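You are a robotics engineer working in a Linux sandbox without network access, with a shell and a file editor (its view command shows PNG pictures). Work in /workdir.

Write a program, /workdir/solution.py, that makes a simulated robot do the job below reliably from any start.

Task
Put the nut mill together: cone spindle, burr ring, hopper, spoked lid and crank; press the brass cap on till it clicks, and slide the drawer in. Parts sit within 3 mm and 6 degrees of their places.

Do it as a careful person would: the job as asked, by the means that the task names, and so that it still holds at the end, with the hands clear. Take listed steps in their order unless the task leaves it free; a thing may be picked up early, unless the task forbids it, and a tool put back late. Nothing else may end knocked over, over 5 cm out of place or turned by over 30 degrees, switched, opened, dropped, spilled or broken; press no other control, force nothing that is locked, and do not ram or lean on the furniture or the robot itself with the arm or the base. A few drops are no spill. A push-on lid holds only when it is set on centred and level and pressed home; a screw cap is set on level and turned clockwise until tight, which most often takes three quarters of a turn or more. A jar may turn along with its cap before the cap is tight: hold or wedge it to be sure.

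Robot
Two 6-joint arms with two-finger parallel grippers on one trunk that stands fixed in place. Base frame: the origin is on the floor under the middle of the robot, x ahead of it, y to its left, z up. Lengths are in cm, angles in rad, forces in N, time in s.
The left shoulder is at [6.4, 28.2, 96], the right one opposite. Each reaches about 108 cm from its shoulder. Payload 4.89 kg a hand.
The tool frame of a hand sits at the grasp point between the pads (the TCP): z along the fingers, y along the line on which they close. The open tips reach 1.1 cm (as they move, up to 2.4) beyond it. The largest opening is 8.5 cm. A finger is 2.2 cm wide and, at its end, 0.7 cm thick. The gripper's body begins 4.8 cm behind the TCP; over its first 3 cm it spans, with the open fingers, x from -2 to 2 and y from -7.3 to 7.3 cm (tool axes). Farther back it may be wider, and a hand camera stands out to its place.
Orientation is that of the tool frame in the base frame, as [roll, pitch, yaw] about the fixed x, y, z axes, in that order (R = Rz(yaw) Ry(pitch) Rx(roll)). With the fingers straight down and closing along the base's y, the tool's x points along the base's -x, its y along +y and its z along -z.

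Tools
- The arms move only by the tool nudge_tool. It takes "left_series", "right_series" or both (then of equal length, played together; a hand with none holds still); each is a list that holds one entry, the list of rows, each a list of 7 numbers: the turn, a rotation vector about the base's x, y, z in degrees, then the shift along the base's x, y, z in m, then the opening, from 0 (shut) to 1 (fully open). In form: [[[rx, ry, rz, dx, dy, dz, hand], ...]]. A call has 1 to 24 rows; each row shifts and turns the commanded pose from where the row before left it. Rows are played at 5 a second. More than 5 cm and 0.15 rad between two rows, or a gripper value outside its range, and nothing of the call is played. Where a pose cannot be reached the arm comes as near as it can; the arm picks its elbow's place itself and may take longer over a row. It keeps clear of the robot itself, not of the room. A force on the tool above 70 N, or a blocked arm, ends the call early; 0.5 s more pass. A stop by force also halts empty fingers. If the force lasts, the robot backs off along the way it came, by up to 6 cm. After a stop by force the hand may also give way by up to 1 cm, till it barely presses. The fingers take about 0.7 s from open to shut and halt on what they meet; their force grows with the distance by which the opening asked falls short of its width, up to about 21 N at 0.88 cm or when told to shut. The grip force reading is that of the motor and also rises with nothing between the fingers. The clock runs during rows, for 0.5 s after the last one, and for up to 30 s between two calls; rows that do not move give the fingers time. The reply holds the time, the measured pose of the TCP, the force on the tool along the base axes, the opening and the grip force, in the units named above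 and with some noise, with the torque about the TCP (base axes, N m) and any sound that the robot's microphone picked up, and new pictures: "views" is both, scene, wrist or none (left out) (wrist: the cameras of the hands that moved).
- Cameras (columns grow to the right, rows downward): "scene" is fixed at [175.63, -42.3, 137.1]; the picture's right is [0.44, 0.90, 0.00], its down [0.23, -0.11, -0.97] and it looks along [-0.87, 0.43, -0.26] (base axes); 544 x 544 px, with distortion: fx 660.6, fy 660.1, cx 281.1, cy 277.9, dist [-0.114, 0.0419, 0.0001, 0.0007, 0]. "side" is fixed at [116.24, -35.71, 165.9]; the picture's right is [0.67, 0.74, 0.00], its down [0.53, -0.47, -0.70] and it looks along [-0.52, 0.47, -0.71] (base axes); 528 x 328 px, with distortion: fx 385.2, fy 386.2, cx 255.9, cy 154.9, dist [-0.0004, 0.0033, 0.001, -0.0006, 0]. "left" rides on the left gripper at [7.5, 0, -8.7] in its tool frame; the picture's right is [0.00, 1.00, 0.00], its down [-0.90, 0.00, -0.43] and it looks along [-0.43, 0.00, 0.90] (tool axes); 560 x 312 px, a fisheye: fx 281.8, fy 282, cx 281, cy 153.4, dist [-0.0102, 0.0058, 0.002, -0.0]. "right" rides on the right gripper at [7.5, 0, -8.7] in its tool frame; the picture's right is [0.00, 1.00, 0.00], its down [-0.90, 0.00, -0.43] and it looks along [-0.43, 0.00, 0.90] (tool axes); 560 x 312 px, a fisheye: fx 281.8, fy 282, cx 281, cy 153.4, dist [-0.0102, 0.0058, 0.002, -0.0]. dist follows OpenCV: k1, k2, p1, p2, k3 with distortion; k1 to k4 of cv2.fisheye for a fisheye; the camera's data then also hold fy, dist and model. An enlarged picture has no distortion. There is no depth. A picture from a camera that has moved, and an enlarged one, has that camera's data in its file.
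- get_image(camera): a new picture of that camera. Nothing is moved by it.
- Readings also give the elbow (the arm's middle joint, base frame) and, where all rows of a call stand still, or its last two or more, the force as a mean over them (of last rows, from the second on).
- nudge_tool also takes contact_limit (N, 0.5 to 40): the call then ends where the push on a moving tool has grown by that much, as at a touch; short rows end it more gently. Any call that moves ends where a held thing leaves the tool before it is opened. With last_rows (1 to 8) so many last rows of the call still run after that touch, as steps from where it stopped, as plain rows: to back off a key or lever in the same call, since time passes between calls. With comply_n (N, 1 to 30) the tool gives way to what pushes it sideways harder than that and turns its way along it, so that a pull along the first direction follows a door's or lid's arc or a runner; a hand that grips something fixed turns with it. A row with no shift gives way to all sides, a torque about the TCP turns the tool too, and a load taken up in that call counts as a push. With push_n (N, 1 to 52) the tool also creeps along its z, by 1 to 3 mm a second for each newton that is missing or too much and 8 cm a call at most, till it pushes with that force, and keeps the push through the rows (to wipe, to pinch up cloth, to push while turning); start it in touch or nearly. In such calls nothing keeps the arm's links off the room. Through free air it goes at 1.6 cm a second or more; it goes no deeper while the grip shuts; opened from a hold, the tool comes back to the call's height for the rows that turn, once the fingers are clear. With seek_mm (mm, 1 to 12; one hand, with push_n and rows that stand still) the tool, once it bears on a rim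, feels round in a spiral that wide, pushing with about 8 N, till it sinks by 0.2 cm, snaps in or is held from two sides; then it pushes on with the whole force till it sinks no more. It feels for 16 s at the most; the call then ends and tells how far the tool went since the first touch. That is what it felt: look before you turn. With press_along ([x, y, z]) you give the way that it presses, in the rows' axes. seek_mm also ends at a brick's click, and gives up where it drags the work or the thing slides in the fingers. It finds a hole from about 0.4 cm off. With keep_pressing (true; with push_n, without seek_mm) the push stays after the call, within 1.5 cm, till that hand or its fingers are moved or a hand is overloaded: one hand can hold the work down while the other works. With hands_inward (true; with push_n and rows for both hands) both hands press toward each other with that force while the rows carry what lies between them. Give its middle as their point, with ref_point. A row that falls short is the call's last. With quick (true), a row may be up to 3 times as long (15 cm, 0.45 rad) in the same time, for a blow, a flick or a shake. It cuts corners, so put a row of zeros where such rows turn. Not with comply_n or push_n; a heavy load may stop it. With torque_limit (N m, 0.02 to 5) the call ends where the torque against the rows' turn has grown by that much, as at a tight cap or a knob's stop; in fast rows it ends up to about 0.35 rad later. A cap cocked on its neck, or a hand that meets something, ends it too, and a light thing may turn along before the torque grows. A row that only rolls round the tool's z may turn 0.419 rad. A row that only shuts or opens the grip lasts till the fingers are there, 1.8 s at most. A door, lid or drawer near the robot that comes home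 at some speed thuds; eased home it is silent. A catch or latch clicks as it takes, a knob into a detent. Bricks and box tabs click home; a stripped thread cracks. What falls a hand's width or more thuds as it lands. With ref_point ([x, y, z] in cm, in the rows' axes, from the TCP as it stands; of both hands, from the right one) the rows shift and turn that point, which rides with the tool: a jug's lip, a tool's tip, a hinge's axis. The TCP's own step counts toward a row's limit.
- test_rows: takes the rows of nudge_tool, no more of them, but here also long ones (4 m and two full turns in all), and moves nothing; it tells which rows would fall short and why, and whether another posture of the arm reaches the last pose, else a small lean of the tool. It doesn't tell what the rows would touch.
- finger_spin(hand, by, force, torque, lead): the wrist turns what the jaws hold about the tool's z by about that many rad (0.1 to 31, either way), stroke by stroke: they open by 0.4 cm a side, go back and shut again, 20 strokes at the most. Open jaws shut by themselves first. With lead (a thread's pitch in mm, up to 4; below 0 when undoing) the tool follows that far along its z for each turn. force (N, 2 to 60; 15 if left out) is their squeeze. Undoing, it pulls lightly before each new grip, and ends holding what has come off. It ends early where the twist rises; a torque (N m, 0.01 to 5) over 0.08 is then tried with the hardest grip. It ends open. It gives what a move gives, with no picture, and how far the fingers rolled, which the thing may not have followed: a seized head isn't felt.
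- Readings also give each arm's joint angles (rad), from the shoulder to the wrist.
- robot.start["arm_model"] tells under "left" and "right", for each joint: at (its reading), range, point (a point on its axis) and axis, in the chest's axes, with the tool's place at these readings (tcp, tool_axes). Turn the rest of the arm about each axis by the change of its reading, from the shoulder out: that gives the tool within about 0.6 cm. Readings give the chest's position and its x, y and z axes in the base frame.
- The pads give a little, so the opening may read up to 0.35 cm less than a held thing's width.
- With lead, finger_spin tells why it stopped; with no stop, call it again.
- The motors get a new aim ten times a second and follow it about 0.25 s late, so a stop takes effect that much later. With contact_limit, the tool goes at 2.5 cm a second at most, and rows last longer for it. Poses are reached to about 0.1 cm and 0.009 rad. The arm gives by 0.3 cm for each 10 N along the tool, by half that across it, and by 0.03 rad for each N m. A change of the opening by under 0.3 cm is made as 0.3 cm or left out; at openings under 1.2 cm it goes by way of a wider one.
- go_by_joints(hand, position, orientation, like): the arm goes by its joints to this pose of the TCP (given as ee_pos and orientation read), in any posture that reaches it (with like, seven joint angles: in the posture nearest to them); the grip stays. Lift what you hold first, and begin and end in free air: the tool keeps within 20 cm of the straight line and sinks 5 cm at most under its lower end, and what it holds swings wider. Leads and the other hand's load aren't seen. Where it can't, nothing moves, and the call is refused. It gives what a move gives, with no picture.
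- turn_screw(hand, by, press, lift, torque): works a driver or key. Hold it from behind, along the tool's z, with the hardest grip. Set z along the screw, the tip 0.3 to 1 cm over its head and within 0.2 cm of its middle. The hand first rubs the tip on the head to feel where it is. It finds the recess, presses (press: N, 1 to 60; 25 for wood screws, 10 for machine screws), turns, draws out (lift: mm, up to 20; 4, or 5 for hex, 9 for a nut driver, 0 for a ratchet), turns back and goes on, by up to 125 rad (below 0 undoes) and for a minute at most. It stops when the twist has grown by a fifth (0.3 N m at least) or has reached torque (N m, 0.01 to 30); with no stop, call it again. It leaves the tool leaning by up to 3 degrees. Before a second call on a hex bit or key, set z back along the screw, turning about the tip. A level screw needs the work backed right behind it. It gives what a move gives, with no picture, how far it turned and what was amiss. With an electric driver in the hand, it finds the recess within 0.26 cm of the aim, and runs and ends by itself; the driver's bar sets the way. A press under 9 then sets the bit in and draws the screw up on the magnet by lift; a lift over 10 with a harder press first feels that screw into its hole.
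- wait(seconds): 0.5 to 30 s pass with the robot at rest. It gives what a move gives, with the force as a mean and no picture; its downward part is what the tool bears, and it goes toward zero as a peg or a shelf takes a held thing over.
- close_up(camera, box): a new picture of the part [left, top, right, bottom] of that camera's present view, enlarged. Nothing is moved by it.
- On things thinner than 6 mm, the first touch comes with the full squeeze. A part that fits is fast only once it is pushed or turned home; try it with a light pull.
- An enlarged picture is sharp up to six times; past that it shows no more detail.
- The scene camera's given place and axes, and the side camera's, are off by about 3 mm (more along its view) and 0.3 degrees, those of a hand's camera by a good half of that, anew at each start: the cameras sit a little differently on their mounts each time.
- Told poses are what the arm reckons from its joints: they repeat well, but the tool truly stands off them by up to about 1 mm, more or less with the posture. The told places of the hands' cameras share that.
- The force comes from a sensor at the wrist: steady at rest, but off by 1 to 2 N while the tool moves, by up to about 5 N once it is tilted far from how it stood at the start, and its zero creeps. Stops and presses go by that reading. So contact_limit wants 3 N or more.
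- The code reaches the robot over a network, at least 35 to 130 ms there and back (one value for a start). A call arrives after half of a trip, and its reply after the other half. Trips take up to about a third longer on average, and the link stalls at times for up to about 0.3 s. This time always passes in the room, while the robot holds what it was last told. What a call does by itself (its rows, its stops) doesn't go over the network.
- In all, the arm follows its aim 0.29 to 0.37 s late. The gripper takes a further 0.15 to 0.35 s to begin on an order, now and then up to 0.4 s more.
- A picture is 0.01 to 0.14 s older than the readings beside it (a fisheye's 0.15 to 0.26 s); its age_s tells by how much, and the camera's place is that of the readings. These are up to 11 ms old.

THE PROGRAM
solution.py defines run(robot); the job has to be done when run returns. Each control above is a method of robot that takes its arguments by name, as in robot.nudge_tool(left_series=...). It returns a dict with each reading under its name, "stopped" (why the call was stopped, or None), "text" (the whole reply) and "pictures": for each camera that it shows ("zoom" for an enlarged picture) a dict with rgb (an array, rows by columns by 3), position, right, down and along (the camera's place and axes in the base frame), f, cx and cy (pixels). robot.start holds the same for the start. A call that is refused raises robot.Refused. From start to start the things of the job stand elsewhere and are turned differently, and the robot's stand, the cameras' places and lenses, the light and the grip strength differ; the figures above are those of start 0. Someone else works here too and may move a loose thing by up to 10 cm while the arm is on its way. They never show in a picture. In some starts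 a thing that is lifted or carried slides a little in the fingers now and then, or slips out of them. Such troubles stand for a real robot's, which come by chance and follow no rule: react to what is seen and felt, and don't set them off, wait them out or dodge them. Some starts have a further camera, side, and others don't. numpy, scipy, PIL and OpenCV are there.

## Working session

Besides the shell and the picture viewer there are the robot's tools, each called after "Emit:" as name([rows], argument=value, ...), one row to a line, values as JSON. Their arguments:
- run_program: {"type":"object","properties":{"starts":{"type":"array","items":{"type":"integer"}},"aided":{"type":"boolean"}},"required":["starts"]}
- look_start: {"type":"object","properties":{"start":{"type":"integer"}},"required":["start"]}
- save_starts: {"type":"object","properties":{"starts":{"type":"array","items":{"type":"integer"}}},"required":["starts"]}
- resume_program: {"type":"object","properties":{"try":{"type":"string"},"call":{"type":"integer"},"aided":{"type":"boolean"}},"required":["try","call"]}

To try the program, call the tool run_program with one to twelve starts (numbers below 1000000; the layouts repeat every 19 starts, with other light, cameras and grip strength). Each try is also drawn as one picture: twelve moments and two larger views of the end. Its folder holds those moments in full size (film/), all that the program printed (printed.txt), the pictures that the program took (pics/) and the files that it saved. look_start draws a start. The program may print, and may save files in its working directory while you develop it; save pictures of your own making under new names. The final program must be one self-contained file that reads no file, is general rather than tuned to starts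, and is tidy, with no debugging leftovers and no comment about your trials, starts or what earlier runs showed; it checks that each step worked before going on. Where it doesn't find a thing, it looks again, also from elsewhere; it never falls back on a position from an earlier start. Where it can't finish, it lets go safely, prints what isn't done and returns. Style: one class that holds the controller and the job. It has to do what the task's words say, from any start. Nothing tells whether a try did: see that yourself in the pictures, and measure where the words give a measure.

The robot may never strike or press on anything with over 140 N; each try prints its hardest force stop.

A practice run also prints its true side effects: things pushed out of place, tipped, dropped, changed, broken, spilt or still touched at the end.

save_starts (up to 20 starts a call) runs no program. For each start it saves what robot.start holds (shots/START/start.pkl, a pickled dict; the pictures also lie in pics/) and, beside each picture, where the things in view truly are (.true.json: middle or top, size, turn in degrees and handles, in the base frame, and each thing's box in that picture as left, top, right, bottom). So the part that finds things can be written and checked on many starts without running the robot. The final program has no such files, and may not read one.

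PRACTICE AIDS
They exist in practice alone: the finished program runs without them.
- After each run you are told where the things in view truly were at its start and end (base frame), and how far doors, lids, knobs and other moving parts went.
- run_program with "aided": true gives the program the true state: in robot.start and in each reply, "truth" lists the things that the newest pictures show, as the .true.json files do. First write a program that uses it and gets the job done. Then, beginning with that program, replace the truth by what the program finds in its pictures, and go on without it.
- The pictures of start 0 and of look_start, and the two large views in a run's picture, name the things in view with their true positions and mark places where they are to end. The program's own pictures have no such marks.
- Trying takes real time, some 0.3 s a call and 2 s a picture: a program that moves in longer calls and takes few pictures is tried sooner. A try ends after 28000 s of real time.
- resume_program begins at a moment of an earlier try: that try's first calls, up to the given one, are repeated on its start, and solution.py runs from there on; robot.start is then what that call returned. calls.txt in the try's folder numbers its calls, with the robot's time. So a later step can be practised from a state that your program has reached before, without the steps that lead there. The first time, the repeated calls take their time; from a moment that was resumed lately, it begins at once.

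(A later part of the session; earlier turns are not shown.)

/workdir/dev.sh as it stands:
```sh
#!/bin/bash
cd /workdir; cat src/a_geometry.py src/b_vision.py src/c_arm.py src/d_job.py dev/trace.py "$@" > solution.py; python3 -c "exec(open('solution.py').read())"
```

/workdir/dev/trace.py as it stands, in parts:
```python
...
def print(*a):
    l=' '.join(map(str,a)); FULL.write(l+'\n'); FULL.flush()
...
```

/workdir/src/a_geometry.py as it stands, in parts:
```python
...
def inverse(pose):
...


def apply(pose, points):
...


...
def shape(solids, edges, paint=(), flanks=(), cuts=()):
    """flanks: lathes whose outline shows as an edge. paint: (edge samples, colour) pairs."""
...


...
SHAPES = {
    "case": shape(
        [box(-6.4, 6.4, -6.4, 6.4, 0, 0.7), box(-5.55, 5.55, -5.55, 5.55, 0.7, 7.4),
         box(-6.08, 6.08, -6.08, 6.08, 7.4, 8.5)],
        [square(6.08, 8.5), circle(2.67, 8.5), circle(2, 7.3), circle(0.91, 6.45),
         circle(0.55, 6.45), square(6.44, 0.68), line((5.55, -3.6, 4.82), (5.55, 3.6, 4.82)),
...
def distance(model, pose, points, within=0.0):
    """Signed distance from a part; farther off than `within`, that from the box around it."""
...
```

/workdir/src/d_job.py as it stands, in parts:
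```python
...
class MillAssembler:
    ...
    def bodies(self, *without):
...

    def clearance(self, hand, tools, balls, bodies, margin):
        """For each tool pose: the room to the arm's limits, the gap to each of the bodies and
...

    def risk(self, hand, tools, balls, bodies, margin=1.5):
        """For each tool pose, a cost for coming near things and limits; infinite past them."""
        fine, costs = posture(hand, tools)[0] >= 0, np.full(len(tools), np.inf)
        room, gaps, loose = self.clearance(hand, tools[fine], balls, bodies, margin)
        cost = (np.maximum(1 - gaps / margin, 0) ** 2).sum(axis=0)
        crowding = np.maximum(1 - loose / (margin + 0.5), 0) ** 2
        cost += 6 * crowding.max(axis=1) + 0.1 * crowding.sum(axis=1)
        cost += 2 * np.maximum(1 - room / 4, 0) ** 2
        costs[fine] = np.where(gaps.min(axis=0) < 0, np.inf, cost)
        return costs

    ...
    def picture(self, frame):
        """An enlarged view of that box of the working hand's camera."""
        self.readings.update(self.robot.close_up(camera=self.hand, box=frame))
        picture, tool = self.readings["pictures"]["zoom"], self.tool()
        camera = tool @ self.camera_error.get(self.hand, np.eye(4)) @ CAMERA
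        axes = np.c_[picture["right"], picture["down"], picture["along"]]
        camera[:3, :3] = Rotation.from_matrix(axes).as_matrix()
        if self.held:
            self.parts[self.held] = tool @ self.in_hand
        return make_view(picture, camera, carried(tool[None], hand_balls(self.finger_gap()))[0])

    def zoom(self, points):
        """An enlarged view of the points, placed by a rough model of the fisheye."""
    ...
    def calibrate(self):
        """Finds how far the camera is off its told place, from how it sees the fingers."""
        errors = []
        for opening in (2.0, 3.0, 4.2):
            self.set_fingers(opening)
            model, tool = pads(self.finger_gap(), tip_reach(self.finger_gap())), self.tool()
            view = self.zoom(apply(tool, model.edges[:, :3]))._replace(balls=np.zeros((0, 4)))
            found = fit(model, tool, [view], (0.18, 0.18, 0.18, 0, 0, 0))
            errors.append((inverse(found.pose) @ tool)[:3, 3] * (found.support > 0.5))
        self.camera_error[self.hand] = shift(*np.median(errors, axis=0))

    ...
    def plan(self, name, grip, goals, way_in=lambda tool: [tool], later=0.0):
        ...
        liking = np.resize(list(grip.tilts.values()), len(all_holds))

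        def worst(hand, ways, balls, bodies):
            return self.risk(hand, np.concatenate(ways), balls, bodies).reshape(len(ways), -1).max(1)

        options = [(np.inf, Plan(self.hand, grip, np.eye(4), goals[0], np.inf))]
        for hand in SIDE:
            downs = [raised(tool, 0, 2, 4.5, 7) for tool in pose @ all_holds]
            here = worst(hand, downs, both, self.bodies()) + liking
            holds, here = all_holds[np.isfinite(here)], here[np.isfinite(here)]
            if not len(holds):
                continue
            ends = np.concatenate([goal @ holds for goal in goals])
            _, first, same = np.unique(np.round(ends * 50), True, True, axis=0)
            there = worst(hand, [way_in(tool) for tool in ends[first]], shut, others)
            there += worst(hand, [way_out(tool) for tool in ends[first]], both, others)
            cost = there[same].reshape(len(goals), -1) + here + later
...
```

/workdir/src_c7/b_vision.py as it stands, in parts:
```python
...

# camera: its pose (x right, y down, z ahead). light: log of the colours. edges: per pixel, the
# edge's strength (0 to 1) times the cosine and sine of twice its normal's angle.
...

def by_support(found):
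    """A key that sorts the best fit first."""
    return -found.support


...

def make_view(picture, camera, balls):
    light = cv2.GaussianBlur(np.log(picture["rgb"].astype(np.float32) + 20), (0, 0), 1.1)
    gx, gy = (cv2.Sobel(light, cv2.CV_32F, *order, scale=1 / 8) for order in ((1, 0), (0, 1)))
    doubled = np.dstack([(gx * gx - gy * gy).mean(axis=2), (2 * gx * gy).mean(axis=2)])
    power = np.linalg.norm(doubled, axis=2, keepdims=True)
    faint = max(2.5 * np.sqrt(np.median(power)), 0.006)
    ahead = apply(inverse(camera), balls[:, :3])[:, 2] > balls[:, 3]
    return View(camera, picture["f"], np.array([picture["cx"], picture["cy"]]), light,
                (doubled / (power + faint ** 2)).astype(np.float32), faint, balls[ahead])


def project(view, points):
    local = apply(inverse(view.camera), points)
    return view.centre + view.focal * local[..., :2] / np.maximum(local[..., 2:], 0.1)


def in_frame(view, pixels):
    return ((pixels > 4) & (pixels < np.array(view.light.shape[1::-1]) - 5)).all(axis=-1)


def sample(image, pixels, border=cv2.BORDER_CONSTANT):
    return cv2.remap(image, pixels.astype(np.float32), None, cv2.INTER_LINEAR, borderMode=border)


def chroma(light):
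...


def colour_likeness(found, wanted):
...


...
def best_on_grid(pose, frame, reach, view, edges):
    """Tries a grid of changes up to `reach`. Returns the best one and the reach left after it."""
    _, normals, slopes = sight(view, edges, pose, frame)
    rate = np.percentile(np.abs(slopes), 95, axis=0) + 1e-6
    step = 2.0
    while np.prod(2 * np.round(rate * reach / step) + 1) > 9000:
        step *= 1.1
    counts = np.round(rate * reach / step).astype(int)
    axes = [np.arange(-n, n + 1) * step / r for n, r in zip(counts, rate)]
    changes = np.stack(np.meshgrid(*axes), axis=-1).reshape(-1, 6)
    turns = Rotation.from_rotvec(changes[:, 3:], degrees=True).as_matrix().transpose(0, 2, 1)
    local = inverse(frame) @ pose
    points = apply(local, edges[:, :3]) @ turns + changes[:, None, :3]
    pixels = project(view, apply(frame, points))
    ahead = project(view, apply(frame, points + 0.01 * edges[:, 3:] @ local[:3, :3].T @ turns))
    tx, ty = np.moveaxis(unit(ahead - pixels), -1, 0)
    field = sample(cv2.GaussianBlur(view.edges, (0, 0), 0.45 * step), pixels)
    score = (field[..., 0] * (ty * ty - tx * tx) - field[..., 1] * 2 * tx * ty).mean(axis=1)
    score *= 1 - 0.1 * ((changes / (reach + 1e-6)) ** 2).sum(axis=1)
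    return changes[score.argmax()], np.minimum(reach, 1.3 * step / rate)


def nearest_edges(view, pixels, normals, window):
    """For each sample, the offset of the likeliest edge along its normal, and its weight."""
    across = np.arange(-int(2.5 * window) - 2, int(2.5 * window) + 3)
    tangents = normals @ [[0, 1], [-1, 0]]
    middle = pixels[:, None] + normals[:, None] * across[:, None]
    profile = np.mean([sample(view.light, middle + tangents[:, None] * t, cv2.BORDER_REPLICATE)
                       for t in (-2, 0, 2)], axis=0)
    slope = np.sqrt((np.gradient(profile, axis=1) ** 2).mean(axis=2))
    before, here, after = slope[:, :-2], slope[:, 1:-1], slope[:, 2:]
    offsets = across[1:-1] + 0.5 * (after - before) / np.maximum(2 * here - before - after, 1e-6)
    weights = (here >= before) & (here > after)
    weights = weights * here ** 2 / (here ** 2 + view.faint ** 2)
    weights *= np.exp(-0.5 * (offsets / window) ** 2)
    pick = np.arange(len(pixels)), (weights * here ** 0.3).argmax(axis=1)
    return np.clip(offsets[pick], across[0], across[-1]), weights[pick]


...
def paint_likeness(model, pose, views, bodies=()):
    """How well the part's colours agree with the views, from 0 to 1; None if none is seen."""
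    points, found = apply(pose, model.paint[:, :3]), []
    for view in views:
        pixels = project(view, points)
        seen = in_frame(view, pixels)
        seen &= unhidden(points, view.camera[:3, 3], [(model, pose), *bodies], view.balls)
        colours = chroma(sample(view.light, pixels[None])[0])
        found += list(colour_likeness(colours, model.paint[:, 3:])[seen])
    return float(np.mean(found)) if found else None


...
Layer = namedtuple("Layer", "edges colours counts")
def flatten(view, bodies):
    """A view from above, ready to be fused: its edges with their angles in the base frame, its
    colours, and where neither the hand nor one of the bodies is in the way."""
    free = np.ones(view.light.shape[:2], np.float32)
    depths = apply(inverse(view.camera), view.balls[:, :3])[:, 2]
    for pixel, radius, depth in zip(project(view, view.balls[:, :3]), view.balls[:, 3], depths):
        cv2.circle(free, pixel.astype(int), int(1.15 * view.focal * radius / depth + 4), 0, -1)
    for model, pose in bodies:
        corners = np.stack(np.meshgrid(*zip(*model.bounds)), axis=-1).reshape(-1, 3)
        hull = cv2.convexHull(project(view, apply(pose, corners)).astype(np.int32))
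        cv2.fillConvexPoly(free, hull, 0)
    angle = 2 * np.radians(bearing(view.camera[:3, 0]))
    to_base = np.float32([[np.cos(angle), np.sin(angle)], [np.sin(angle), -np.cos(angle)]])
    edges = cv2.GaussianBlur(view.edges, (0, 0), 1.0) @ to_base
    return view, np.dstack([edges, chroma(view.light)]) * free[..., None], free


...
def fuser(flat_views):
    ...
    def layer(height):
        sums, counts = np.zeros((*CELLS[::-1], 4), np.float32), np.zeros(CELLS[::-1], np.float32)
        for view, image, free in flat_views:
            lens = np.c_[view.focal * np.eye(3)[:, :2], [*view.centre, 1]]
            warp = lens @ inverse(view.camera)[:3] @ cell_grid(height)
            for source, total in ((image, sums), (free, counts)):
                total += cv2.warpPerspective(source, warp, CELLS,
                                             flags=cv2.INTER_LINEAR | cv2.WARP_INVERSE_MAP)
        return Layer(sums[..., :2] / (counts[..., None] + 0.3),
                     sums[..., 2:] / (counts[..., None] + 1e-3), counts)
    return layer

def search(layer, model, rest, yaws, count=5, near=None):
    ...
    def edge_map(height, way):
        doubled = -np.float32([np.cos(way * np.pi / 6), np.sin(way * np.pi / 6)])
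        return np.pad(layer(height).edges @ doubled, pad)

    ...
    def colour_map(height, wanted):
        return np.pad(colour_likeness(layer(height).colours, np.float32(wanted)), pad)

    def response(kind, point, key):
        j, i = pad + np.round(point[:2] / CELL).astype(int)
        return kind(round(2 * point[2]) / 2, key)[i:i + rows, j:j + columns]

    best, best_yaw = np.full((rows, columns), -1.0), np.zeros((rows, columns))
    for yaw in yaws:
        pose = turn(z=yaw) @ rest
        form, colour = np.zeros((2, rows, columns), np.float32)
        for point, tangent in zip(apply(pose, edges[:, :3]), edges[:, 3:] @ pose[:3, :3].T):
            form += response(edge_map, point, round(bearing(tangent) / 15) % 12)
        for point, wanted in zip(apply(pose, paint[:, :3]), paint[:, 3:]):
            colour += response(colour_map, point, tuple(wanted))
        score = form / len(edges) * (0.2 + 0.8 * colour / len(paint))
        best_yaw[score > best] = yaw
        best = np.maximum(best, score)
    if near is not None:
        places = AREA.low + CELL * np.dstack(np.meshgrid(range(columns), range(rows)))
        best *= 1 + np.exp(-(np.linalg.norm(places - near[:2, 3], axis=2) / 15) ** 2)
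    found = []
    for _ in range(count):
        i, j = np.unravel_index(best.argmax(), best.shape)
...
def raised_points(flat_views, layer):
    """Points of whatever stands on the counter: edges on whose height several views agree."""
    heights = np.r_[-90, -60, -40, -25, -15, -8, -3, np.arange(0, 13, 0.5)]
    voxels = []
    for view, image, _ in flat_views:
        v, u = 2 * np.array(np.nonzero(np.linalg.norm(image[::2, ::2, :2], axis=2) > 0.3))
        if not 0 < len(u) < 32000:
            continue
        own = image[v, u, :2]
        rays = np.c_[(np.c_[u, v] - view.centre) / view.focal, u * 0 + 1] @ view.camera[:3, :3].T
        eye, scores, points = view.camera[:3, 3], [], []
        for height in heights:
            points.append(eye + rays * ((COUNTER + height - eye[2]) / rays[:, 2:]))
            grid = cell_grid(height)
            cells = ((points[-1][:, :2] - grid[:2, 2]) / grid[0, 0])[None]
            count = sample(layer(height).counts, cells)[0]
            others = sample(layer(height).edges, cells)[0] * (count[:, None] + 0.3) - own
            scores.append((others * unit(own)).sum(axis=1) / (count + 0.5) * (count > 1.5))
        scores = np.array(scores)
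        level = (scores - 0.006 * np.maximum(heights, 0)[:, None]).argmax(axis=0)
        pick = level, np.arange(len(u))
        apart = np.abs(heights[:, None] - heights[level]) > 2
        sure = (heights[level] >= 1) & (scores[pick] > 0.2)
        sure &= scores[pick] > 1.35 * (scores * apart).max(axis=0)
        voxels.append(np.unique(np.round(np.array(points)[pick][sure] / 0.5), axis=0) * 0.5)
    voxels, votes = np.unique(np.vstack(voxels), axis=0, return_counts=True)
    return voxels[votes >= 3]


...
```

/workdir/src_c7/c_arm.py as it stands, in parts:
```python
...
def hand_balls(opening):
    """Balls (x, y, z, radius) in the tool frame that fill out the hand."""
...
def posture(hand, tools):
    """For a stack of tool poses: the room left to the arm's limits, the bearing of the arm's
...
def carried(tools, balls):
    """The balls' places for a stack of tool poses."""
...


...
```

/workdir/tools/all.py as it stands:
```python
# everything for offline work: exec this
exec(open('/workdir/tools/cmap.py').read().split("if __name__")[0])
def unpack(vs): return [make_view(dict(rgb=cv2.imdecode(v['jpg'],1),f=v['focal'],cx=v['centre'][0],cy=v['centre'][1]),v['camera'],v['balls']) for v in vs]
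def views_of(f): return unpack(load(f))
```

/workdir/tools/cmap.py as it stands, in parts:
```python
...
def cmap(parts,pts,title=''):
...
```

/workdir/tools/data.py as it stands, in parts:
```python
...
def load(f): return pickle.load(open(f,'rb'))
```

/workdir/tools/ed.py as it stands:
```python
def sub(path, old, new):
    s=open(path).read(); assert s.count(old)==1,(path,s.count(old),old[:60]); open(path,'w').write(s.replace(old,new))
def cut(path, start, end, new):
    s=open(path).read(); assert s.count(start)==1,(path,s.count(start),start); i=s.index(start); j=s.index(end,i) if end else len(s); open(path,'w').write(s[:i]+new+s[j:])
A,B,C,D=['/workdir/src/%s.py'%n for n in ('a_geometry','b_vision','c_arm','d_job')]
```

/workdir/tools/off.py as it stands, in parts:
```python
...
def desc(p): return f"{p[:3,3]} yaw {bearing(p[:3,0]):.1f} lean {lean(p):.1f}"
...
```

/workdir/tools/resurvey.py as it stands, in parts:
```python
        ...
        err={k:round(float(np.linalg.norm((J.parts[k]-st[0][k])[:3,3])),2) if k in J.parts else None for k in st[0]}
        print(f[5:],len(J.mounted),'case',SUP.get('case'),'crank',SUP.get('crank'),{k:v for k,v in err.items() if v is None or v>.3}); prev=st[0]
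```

```bash
cd /workdir && cat src/c_arm.py | sed -n 60,126p; cat > /tmp/t.py <<'E'
exec(open('/workdir/tools/all.py').read())
st=load('runs/028_start103/stock1.pkl'); f=load('runs/028_start103/fit021.pkl'); J=job(0); J.parts=dict(f['bodies']); J.parts['ring']=f['out']; J.clutter=cKDTree(st[1])
T=f['tool'].copy(); print(desc(T)); 
for z in (T[2,3],99,97.78,96.5,93.5):
    T2=T.copy(); T2[:3,3]=[61.38,-.55,z]
    room,gaps,loose=J.clearance('right',T2[None],hand_balls(7.0),J.bodies(),5)
    print(z,room,dict(zip(list(J.parts)+['counter'],np.round(gaps[:,0],1))),loose.min(),loose.argmin(),loose.shape)
cv2.imwrite('/tmp/m.png',cmap(J.parts,st[1],''))
print(posture('right',T2[None])[1:])
E
timeout 500 python3 -u /tmp/t.py; ls runs/028_start103/film; grep -n " 22[5-9]\.\| 23[0-3]\." runs/028_start103/calls.txt
```

```text
    return room, np.degrees(swing), np.concatenate([centres, 0 * centres[..., :1] + 5.2], axis=2)


def carried(tools, balls):
    """The balls' places for a stack of tool poses."""
    centres = balls[:, :3] @ tools[:, :3, :3].transpose(0, 2, 1) + tools[:, None, :3, 3]
    return np.concatenate([centres, 0 * centres[..., :1] + balls[:, 3:]], axis=2)


def winding(hand, tools):
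    """The hand's heading, counted on through the range that the wrist can turn."""
    middle = posture(hand, tools)[1] + 180
    return middle + wrap(bearing(tools[:, :3, 1].T) + 90 - middle)


def between(hand, start, end, fractions):
    """Tool poses along a straight move that turns the way round that the wrist can go."""
    ends = np.array([start, end])
    heading = winding(hand, ends)
    first, last = (turn(z=-h) @ pose for h, pose in zip(heading, ends))
    t = np.array(fractions)[:, None]
    swings = Rotation.from_rotvec((heading[0] + t * (heading[1] - heading[0])) * UP, degrees=True)
    tilts = Rotation.from_rotvec(t * turn_between(first, last), degrees=True)
    tools = np.tile(start, (len(t), 1, 1))
    tools[:, :3, :3] = (swings * tilts).as_matrix() @ first[:3, :3]
    tools[:, :3, 3] += t * (end - start)[:3, 3]
    return tools


def straight(hand, start, end, step=3.0, angle=7.0):
    """The poses of a straight move in steps of at most the given size, without the start."""
    turns = Rotation.from_matrix(between(hand, start, end, np.linspace(0, 1, 9))[:, :3, :3])
    swept = 8 * np.degrees((turns[1:] * turns[:-1].inv()).magnitude().max())
    count = int(max(np.linalg.norm(end[:3, 3] - start[:3, 3]) / step, swept / angle)) + 1
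    return between(hand, start, end, np.arange(1, count + 1) / count)


def raised(pose, *heights):
    return np.array([shift(z=height) @ pose for height in heights])


def way_out(tool):
    """The poses by which the hand leaves a part: back along its fingers, then up."""
    back = tool @ shift(z=-4)
    return [tool, tool @ shift(z=-2), back, shift(z=7 - (back - tool)[2, 3]) @ back]


def cheapest_way(stops, rates, true_cost):
    """The legs of a cheap way from the first of the stops to the second. A leg's cost is guessed
    from the rates per length at its ends and middle, and worked out once it looks worth taking."""
    fit_ones = np.r_[0, 1, 2 + np.argsort(rates[2:])[:300]]
    places, ends = stops[fit_ones], rates[fit_ones]
    middles = rates[cKDTree(stops).query((places[:, None] + places) / 2)[1]]
    lengths = np.linalg.norm(places[:, None] - places, axis=2) + 1
    costs = lengths * (ends[:, None] + middles + ends) / 3
    known = np.zeros(costs.shape, bool)
    while True:
        before, way = dijkstra(costs, indices=0, return_predecessors=True)[1], [1]
        while way[0] > 0:
            way.insert(0, before[way[0]])
        fresh = [leg for leg in zip(way, way[1:]) if not known[leg]]
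        if not fresh:
            return list(zip(fit_ones[way], fit_ones[way[1:]]))
        for i, j in fresh:
            costs[i, j], known[i, j] = true_cost(fit_ones[i], fit_ones[j]) + 1, True
        costs[~known] *= 1.005

[ 61.26  -0.48 100.61] yaw -57.6 lean 135.0
100.61 [5.96] {'case': np.float64(0.7), 'hopper': np.float64(18.7), 'lid': np.float64(11.1), 'drawer': np.float64(6.5), 'crank': np.float64(16.1), 'block': np.float64(18.4), 'cap': np.float64(27.0), 'spindle': np.float64(5.7), 'ring': np.float64(6.5), 'counter': np.float64(8.8)} inf 0 (1, 112)
99 [5.96] {'case': np.float64(0.0), 'hopper': np.float64(18.4), 'lid': np.float64(10.1), 'drawer': np.float64(5.3), 'crank': np.float64(15.1), 'block': np.float64(17.5), 'cap': np.float64(26.1), 'spindle': np.float64(5.7), 'ring': np.float64(5.0), 'counter': np.float64(7.2)} inf 0 (1, 112)
97.78 [5.96] {'case': np.float64(-0.0), 'hopper': np.float64(18.2), 'lid': np.float64(9.5), 'drawer': np.float64(5.3), 'crank': np.float64(14.4), 'block': np.float64(16.9), 'cap': np.float64(25.4), 'spindle': np.float64(5.7), 'ring': np.float64(3.9), 'counter': np.float64(6.0)} inf 0 (1, 112)
96.5 [5.96] {'case': np.float64(0.4), 'hopper': np.float64(18.1), 'lid': np.float64(8.9), 'drawer': np.float64(4.3), 'crank': np.float64(13.8), 'block': np.float64(16.2), 'cap': np.float64(24.5), 'spindle': np.float64(5.7), 'ring': np.float64(2.7), 'counter': np.float64(4.7)} inf 0 (1, 112)
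93.5 [5.96] {'case': np.float64(0.5), 'hopper': np.float64(18.1), 'lid': np.float64(8.3), 'drawer': np.float64(2.2), 'crank': np.float64(12.6), 'block': np.float64(14.8), 'cap': np.float64(22.8), 'spindle': np.float64(6.0), 'ring': np.float64(0.9), 'counter': np.float64(1.7)} inf 0 (1, 112)
(array([39.77]), array([[[ 48.41,  10.73, 111.26,   5.2 ],
        [ 44.6 ,   7.55, 111.89,   5.2 ],
        [ 43.07,   6.28, 112.15,   5.2 ],
        [ 48.88,   2.4 , 111.89,   5.2 ],
        [ 53.17,  -2.75, 111.89,   5.2 ],
        [ 49.13,  -6.11, 114.52,   5.2 ],
        [ 45.08,  -9.48, 117.14,   5.2 ],
        [ 39.69, -13.97, 120.64,   5.2 ]]]))
00_0s.png
01_27s.png
02_56s.png
03_82s.png
04_141s.png
05_191s.png
06_229s.png
07_285s.png
08_372s.png
09_464s.png
10_573s.png
11_682s.png
112:112 226.4 s nudge_tool
113:113 226.5 s close_up
114:114 229.4 s nudge_tool
115:115 232.4 s nudge_tool
```

```bash
cd /workdir && sed -n 1,60p src/c_arm.py; cat >> /tmp/t.py <<'E'
T2[:3,3]=[61.38,-.55,97.78]; b=hand_balls(7.0); c=carried(T2[None],b)[0]; g=distance(SHAPES['case'],J.parts['case'],c[:,:3],10)-c[:,3]
for i in np.argsort(g)[:5]: print(i,b[i],g[i])
E
timeout 500 python3 -u /tmp/t.py | tail -5
```

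```text
# ---------------------------------------------------------------- the arm and the hand

ARM_BASE = np.array([6.0, 42.0, 96.0])
UPPER_ARM, FOREARM, WRIST_OFFSET, WRIST_LINK, HAND_LENGTH = 42.5, 39.2, 13.4, 10.0, 24.2
FULL_OPENING = 8.5
CAMERA_TILT = 25.5
CAMERA = shift(7.5, 0, -8.8) @ turn(y=-CAMERA_TILT) @ turn(z=90)


def hand_turn(heading, tilt):
    """Fingers down with the camera toward `heading`, then swung that way by `tilt`."""
    return turn(z=heading) @ turn(y=-tilt) @ turn(x=180)


def tip_reach(opening):
    """How far the fingertips stand out beyond the TCP."""
    return np.sqrt(5.7 ** 2 - (opening / 2 - 0.47) ** 2) - 3.23


def hand_balls(opening):
    """Balls (x, y, z, radius) in the tool frame that fill out the hand."""
    w, tip = opening / 2, tip_reach(opening)
    balls = [(x, w + 0.4, tip - z, 0.45) for x in (-0.7, 0, 0.7) for z in (0.4, 1.1, 1.9, 2.7, 3.5)]
    balls += [(x, w + 0.85, tip - z, 0.65) for x in (-0.35, 0.35) for z in (1.3, 2.4, 3.5)]
    for t in np.linspace(0, 1, 5):
        inner = np.array([w + 0.8, tip - 4.6]) * (1 - t) + np.array([1.3, -7.7]) * t
        outer = np.array([w + 1.8 + 3.6 * t, tip - 4.3 - 4.2 * t])
        if opening > 4:
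            outer[0] -= (w - 2) * t
        balls += [(x, *inner, 0.8) for x in (-1.2, 0, 1.2)] + [(x, *outer, 0.85) for x in (-0.6, 0.6)]
    balls += [(0, 1.9, -6.8, 2.0), (0, 4.3, -7.8, 1.5)]
    balls += [(x, -y, z, r) for x, y, z, r in balls]
    balls += [(0, 0, -6.8, 2.0), (8.0, 0, -9.9, 1.9), (5.3, 0, -11.0, 0.9)]
    return np.array(balls + [(0, 0, -z, 4.6) for z in (12, 15, 19, 23, 27)])


def posture(hand, tools):
    """For a stack of tool poses: the room left to the arm's limits, the bearing of the arm's
    plane, and balls along its wrist and forearm. The room is below zero out of reach."""
    base = ARM_BASE * [1, SIDE[hand], 1]
    x_axis, z_axis = tools[:, :3, 0], tools[:, :3, 2]
    wrist = tools[:, :3, 3] - HAND_LENGTH * z_axis - base
    out = np.maximum(np.hypot(wrist[:, 0], wrist[:, 1]), WRIST_OFFSET)
    swing = np.arctan2(wrist[:, 1], wrist[:, 0]) + SIDE[hand] * np.arcsin(WRIST_OFFSET / out)
    ahead = np.c_[np.cos(swing), np.sin(swing), 0 * swing]
    across = np.cross(UP, ahead)
    link = unit(np.cross(z_axis, across))
    end = wrist - WRIST_LINK * link + SIDE[hand] * WRIST_OFFSET * across
    span = np.linalg.norm(end, axis=1)
    cos = (UPPER_ARM ** 2 + span ** 2 - FOREARM ** 2) / (2 * UPPER_ARM * span)
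    rise = np.arctan2(end[:, 2], (end * ahead).sum(axis=1)) + np.arccos(np.clip(cos, -1, 1))
    elbow = UPPER_ARM * (np.cos(rise)[:, None] * ahead + np.sin(rise)[:, None] * UP)
    roll = np.degrees(np.arccos(np.clip(-(x_axis * link).sum(axis=1), -1, 1)))
    room = np.min([UPPER_ARM + FOREARM - 0.8 - span, span - 24, (171 - roll) / 3,
                   (0.85 - np.abs((z_axis * across).sum(axis=1))) * 40], axis=0)
    joint = wrist - WRIST_LINK * link
    centres = [wrist - link * t for t in (5, 10, 12)] + [(joint + end) / 2, end]
    centres += [end + (elbow - end) * t for t in (0.15, 0.3, 0.5)]
    centres = np.stack(centres, axis=1) + base
    return room, np.degrees(swing), np.concatenate([centres, 0 * centres[..., :1] + 5.2], axis=2)
66 [ 0.35 -4.35  0.3   0.65] -0.029710424263491242
58 [ 0.7  -3.9   1.2   0.45] -0.02261182977119952
59 [ 0.7  -3.9   0.5   0.45] 0.13835211404344422
53 [ 0.   -3.9   1.2   0.45] 0.2940183068694165
54 [ 0.   -3.9   0.5   0.45] 0.45199036908797935
```

```bash
cd /workdir && cp -r src src_c8 && python3 - <<'E'
exec(open('tools/ed.py').read())
sub(D,'''    def risk(self, hand, tools, balls, bodies, margin=1.5):
        """For each tool pose, a cost for coming near things and limits; infinite past them."""
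''','''    def risk(self, hand, tools, balls, bodies, margin=1.5, shunned=0):
        """For each tool pose, a cost for coming near things and limits; infinite past them.
        shunned: how many of the first bodies should not even be brushed."""
''')
sub(D,'''        crowding = np.maximum(1 - loose''','''        cost += 6 * (np.maximum(1 - gaps[:shunned] / 0.7, 0) ** 2).sum(axis=0)
        crowding = np.maximum(1 - loose''')
sub(D,'''        def worst(hand, ways, balls, bodies):
            return self.risk(hand, np.concatenate(ways), balls, bodies).reshape(len(ways), -1).max(1)
''','''        def worst(hand, ways, balls, bodies, shunned=0):
            risks = self.risk(hand, np.concatenate(ways), balls, bodies, shunned=shunned)
            return risks.reshape(len(ways), -1).max(axis=1)
''')
sub(D,'''here = worst(hand, downs, both, self.bodies()) + liking''','''here = worst(hand, downs, both, [*others, (SHAPES[name], pose)], len(others)) + liking''')
sub(D,'return make_view(picture, camera,','return View(picture, camera,')
sub(D,'''            view = self.zoom(apply(tool, model.edges[:, :3]))._replace(balls=np.zeros((0, 4)))
''','''            view = self.zoom(apply(tool, model.edges[:, :3]))
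            view.balls = view.balls[:0]
''')
cut(B,'# camera: its pose (x right','def by_support','''# light: log of the colours. edges: per pixel, the edge's strength (0 to 1) times the cosine and
# sine of twice its normal's angle. faint: the slope of an edge that is half lost in the grain.
Features = namedtuple("Features", "light edges faint")
Fit = namedtuple("Fit", "pose support")


class View:
    """A picture, its camera's pose (x right, y down, z ahead) and the hand's balls before it."""

    def __init__(self, picture, camera, balls):
        self.rgb, self.focal = picture["rgb"], picture["f"]
        self.camera, self.centre = camera, np.array([picture["cx"], picture["cy"]])
        self.balls = balls[apply(inverse(camera), balls[:, :3])[:, 2] > balls[:, 3]]


''')
cut(B,'def make_view(picture','def project(','''@lru_cache(maxsize=5)
def features(view):
    light = cv2.GaussianBlur(np.log(view.rgb.astype(np.float32) + 20), (0, 0), 1.1)
    gx, gy = (cv2.Sobel(light, cv2.CV_32F, *order, scale=1 / 8) for order in ((1, 0), (0, 1)))
    doubled = np.dstack([(gx * gx - gy * gy).mean(axis=2), (2 * gx * gy).mean(axis=2)])
    power = np.linalg.norm(doubled, axis=2, keepdims=True)
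    faint = max(2.5 * np.sqrt(np.median(power)), 0.006)
    return Features(light, np.float32(doubled / (power + faint ** 2)), faint)


''')
sub(B,'np.array(view.light.shape[1::-1])','np.array(view.rgb.shape[1::-1])')
sub(B,'return cv2.remap(image, pixels.astype(np.float32), None, cv2.INTER_LINEAR, borderMode=border)','image, pixels = np.asarray(image, np.float32), np.asarray(pixels, np.float32)\n    return cv2.remap(image, pixels, None, cv2.INTER_LINEAR, borderMode=border)')
sub(B,'cv2.GaussianBlur(view.edges, (0, 0), 0.45 * step)','cv2.GaussianBlur(features(view).edges, (0, 0), 0.45 * step)')
sub(B,'''    across = np.arange(-int(2.5 * window)''','''    light, _, faint = features(view)
    across = np.arange(-int(2.5 * window)''')
sub(B,'sample(view.light, middle +','sample(light, middle +')
sub(B,'view.faint ** 2','faint ** 2')
sub(B,'sample(view.light, pixels[None])','sample(features(view).light, pixels[None])')
sub(B,'''    """A view from above, ready to be fused: its edges with their angles in the base frame, its
    colours, and where neither the hand nor one of the bodies is in the way."""
    free = np.ones(view.light.shape[:2], np.float32)
''','''    """A view from above at half its size, ready to be fused: its edges with their angles in the
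    base frame, its colours, and where neither the hand nor one of the bodies is in the way."""
    light, edges, _ = features(view)
    free = np.ones(light.shape[:2], np.float32)
''')
sub(B,'''    edges = cv2.GaussianBlur(view.edges, (0, 0), 1.0) @ to_base
    return view, np.dstack([edges, chroma(view.light)]) * free[..., None], free
''','''    edges = cv2.GaussianBlur(edges, (0, 0), 0.7) @ to_base
    image, free = np.dstack([edges, chroma(light)])[::2, ::2], free[::2, ::2].copy()
    return view, image * free[..., None], free
''')
sub(B,'lens = np.c_[view.focal * np.eye(3)[:, :2], [*view.centre, 1]]','lens = np.c_[view.focal * np.eye(3)[:, :2], [*view.centre, 2]]')
sub(B,'''        return Layer(sums[..., :2] / (counts[..., None] + 0.3),
                     sums[..., 2:] / (counts[..., None] + 1e-3), counts)
''','''        return Layer(np.float16(sums[..., :2] / (counts[..., None] + 0.3)),
                     np.float16(sums[..., 2:] / (counts[..., None] + 1e-3)), np.float16(counts))
''')
sub(B,'return np.pad(layer(height).edges @ doubled, pad)','return np.pad(np.int8(np.round(100 * np.float32(layer(height).edges) @ doubled)), pad)')
sub(B,'return np.pad(colour_likeness(layer(height).colours, np.float32(wanted)), pad)','return np.pad(np.int8(100 * colour_likeness(layer(height).colours, np.float32(wanted))), pad)')
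sub(B,'np.zeros((2, rows, columns), np.float32)','np.zeros((2, rows, columns), np.int16)')
sub(B,'score = form / len(edges) * (0.2 + 0.8 * colour / len(paint))','score = form / len(edges) * (20 + 0.8 * colour / len(paint))')
sub(B,'''        v, u = 2 * np.array(np.nonzero(np.linalg.norm(image[::2, ::2, :2], axis=2) > 0.3))
''','''        v, u = np.nonzero(np.linalg.norm(image[..., :2], axis=2) > 0.3)
''')
sub(B,'''        rays = np.c_[(np.c_[u, v] - view.centre) / view.focal, u * 0 + 1] @ view.camera[:3, :3].T
''','''        rays = np.c_[2 * np.c_[u, v] - view.centre, u * 0 + view.focal] @ view.camera[:3, :3].T
''')
E
grep -n "make_view\|\.light\|\.raw" dev/*.py tools/*.py | cut -c1-150
```

```text
dev/e5.py:9:        pickle.dump(dict(name=name,hand=s.hand,tool=s.tool(),camera=v.camera,focal=v.focal,centre=v.centre,balls=v.balls,jpg=s.raw[id(v.li
dev/trace.py:21:        vs=[dict(camera=v.camera,focal=v.focal,centre=v.centre,balls=v.balls,jpg=cv2.imencode('.jpg',np.clip(np.exp(v.light)-20,0,255)
dev/trace.py:24:def pack(vs): return [dict(camera=v.camera,focal=v.focal,centre=v.centre,balls=v.balls,jpg=LOG['who'].raw[id(v.light)]) for v in vs]
dev/trace.py:25:_make_view=make_view
dev/trace.py:26:def make_view(picture,camera,balls):
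dev/trace.py:27:    v=_make_view(picture,camera,balls); LOG['who'].raw[id(v.light)]=cv2.imencode('.png',picture['rgb'])[1]; return v
dev/trace.py:30:        super().__init__(robot); LOG['who']=s; s.raw={}; s.truth={}; s.note(robot.start)
dev/trace.py:63:        pickle.dump([dict(camera=v.camera,focal=v.focal,centre=v.centre,balls=v.balls,jpg=s.raw[id(v.light)]) for v in vs],open(f'surv
tools/all.py:3:def unpack(vs): return [make_view(dict(rgb=cv2.imdecode(v['jpg'],1),f=v['focal'],cx=v['centre'][0],cy=v['centre'][1]),v['camera'],v['ba
tools/fv.py:4:    D=load(f); D['views']=[make_view(dict(rgb=cv2.imdecode(v['jpg'],1),f=v['focal'],cx=v['centre'][0],cy=v['centre'][1]),v['camera'],v['
tools/lib.py:10:    return make_view(pic,C,carried(toolof(L,h)[None],hand_balls(L[h+'_opening']))[0])
tools/lib.py:11:def rgb(v): return np.clip(np.exp(v.light)-20,0,255).astype(np.uint8)[...,::-1].copy()
tools/metro.py:41:        v=make_view(dict(rgb=cv2.imdecode(D['jpg'],1),f=D['focal'],cx=D['centre'][0],cy=D['centre'][1]),D['camera'],D['balls'] if D[
tools/metro.py:42:        D['view']=v._replace(light=v.light.astype(np.float16),edges=v.edges.astype(np.float16)); D['run']=run; D['f']=f; del D['jpg'
tools/metro.py:53:f32=lambda v:v._replace(light=v.light.astype(np.float32),edges=v.edges.astype(np.float32))
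tools/restock.py:3:def views_of(f): return [make_view(dict(rgb=cv2.imdecode(v['jpg'],1),f=v['focal'],cx=v['centre'][0],cy=v['centre'][1]),v['camera'],
```

View /tmp/m.png

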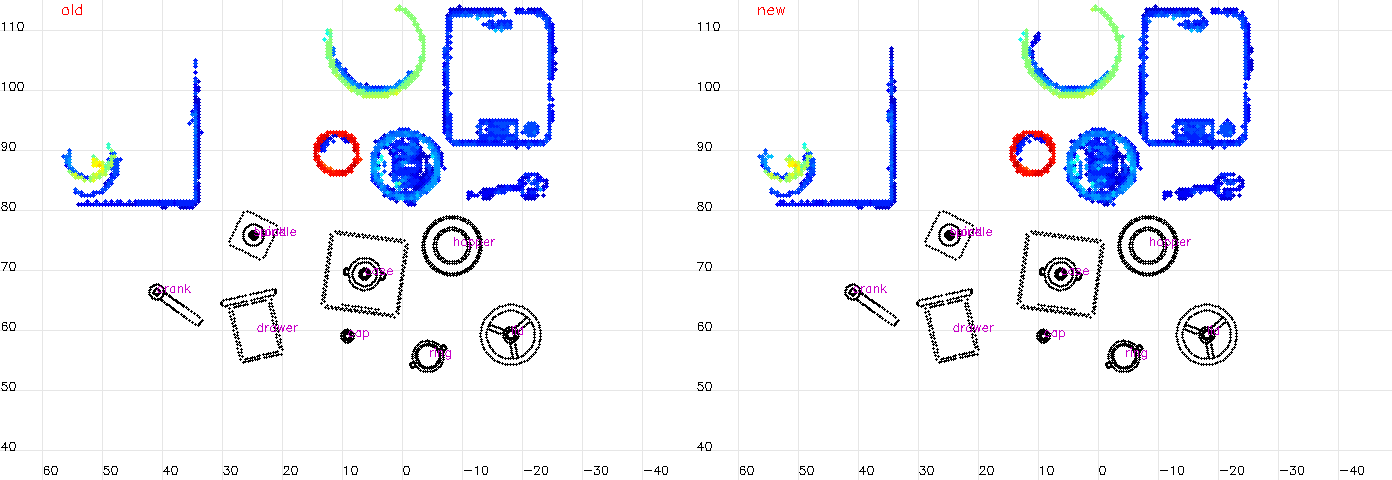

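```bash
cd /workdir && python3 - <<'E'
exec(open('tools/ed.py').read())
sub('tools/resurvey.py',"print(f[5:],len(J.mounted),'case',SUP.get('case'),'crank',SUP.get('crank'),","print(f[5:-4],len(J.mounted),'min',min((max(v),k) for k,v in SUP.items() if k in J.parts),'tries',{k:len(v) for k,v in SUP.items() if len(v)>1 and k!='case'},'clutter lost/new',int((J.clutter.query(st[1])[0]>1.5).sum()),int((cKDTree(st[1]).query(J.clutter.data)[0]>1.5).sum()),'of',len(st[1]),")
E
(timeout 1500 python3 -u tools/resurvey.py runs/028_* runs/027_start10[468] runs/021_* > /tmp/o1 2>&1 &  timeout 1500 python3 -u tools/resurvey.py runs/023_* runs/022_* > /tmp/o2 2>&1; wait); cat /tmp/o1 /tmp/o2
```

```text
Still running in the background as job /tmp/bash_jobs.1000/3c87f927db20 (pid 27922).
```

```bash
cat /tmp/o1 /tmp/o2 | cut -c1-170
```

```text
028_start100/survey1 0 min (0.72, 'hopper') tries {} clutter lost/new 0 7 of 7862 {}
028_start103/survey1 0 min (0.76, 'drawer') tries {'block': 2} clutter lost/new 37 2 of 6377 {}
028_start103/survey2 1 min (0.74, 'hopper') tries {} clutter lost/new 18 0 of 6285 {}
028_start110/survey1 0 min (0.81, 'block') tries {} clutter lost/new 68 33 of 9346 {}
028_start111/survey1 0 min (0.67, 'ring') tries {} clutter lost/new 0 93 of 3362 {}
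028_start111/survey2 2 min (0.65, 'hopper') tries {} clutter lost/new 1 0 of 3568 {}
028_start112/survey1 0 min (0.73, 'hopper') tries {} clutter lost/new 26 135 of 6186 {}
028_start112/survey2 6 min (0.9, 'case') tries {} clutter lost/new 22 0 of 6125 {}
028_start113/survey1 0 min (0.76, 'cap') tries {} clutter lost/new 0 28 of 8363 {}
028_start113/survey2 1 min (0.76, 'hopper') tries {} clutter lost/new 22 64 of 8152 {}
027_start104/survey1 0 min (0.72, 'ring') tries {} clutter lost/new 68 3 of 8790 {}
027_start106/survey1 0 min (0.81, 'crank') tries {} clutter lost/new 0 18 of 8694 {}
027_start106/survey2 3 min (0.82, 'crank') tries {} clutter lost/new 0 0 of 9077 {}
027_start108/survey1 0 min (0.76, 'hopper') tries {} clutter lost/new 34 15 of 9893 {}
027_start108/survey2 2 min (0.76, 'hopper') tries {} clutter lost/new 32 20 of 9943 {}
021_start0/survey1 0 min (0.66, 'hopper') tries {'block': 2} clutter lost/new 1 31 of 5434 {}
021_start1/survey1 0 min (0.74, 'hopper') tries {} clutter lost/new 2 0 of 5255 {}
021_start1/survey2 3 min (0.78, 'cap') tries {} clutter lost/new 36 0 of 5232 {}
021_start16/survey1 0 min (0.66, 'hopper') tries {} clutter lost/new 0 1 of 3785 {}
021_start16/survey2 6 min (0.82, 'case') tries {'drawer': 5} clutter lost/new 1 0 of 5274 {'drawer': None}
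021_start16/survey3 6 min (0.83, 'case') tries {'drawer': 5} clutter lost/new 0 0 of 5173 {'drawer': None}
021_start16/survey4 6 min (0.82, 'case') tries {'drawer': 5} clutter lost/new 0 4 of 5232 {'drawer': None}
021_start5/survey1 0 min (0.72, 'case') tries {} clutter lost/new 108 23 of 8097 {}
021_start6/survey1 0 min (0.67, 'hopper') tries {} clutter lost/new 2 21 of 3497 {}
021_start6/survey2 1 min (0.67, 'hopper') tries {} clutter lost/new 0 3 of 3580 {}
021_start6/survey3 3 min (0.81, 'cap') tries {} clutter lost/new 0 22 of 3723 {}
021_start8/survey1 0 min (0.68, 'hopper') tries {} clutter lost/new 12 1 of 6969 {}
023_start22/survey1 0 min (0.66, 'hopper') tries {} clutter lost/new 1 340 of 4007 {}
023_start32/survey1 0 min (0.77, 'hopper') tries {} clutter lost/new 3 2 of 9168 {}
023_start33/survey1 0 min (0.75, 'hopper') tries {} clutter lost/new 0 6 of 6631 {}
023_start34/survey1 0 min (0.7, 'hopper') tries {} clutter lost/new 172 47 of 9316 {}
023_start36/survey1 0 min (0.73, 'hopper') tries {} clutter lost/new 0 260 of 5260 {}
023_start37/survey1 0 min (0.75, 'cap') tries {} clutter lost/new 45 77 of 8547 {}
023_start37/survey2 6 min (0.81, 'case') tries {} clutter lost/new 4 1 of 8950 {}
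022_start16/survey1 0 min (0.65, 'hopper') tries {} clutter lost/new 0 3 of 3777 {}
022_start23/survey1 0 min (0.74, 'hopper') tries {} clutter lost/new 0 3 of 6474 {}
022_start23/survey2 2 min (0.73, 'hopper') tries {} clutter lost/new 0 0 of 6640 {}
022_start28/survey1 0 min (0.77, 'hopper') tries {} clutter lost/new 7 0 of 9618 {}
022_start28/survey2 2 min (0.84, 'drawer') tries {'hopper': 5} clutter lost/new 45 1436 of 9686 {'hopper': None}
022_start28/survey3 6 min (0.79, 'drawer') tries {} clutter lost/new 6 1 of 9613 {}
022_start29/survey1 0 min (0.71, 'hopper') tries {} clutter lost/new 198 0 of 8345 {}
022_start29/survey2 3 min (0.82, 'lid') tries {} clutter lost/new 298 82 of 8549 {}
022_start29/survey3 5 min (0.64, 'cap') tries {} clutter lost/new 0 41 of 8473 {'cap': 1.36}
022_start29/survey4 6 min (0.87, 'case') tries {} clutter lost/new 44 0 of 8593 {}
022_start30/survey1 0 min (0.82, 'hopper') tries {} clutter lost/new 2 0 of 8611 {}
022_start30/survey2 1 min (0.82, 'hopper') tries {} clutter lost/new 1 0 of 8710 {}
022_start30/survey3 1 min (0.81, 'hopper') tries {} clutter lost/new 2 123 of 8512 {}
022_start31/survey1 0 min (0.79, 'case') tries {} clutter lost/new 189 0 of 5086 {}
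022_start31/survey2 3 min (0.83, 'case') tries {} clutter lost/new 209 50 of 5339 {}
```

```bash
cd /workdir; ./dev.sh; rm -f log.txt
```

```text
(no output)
```

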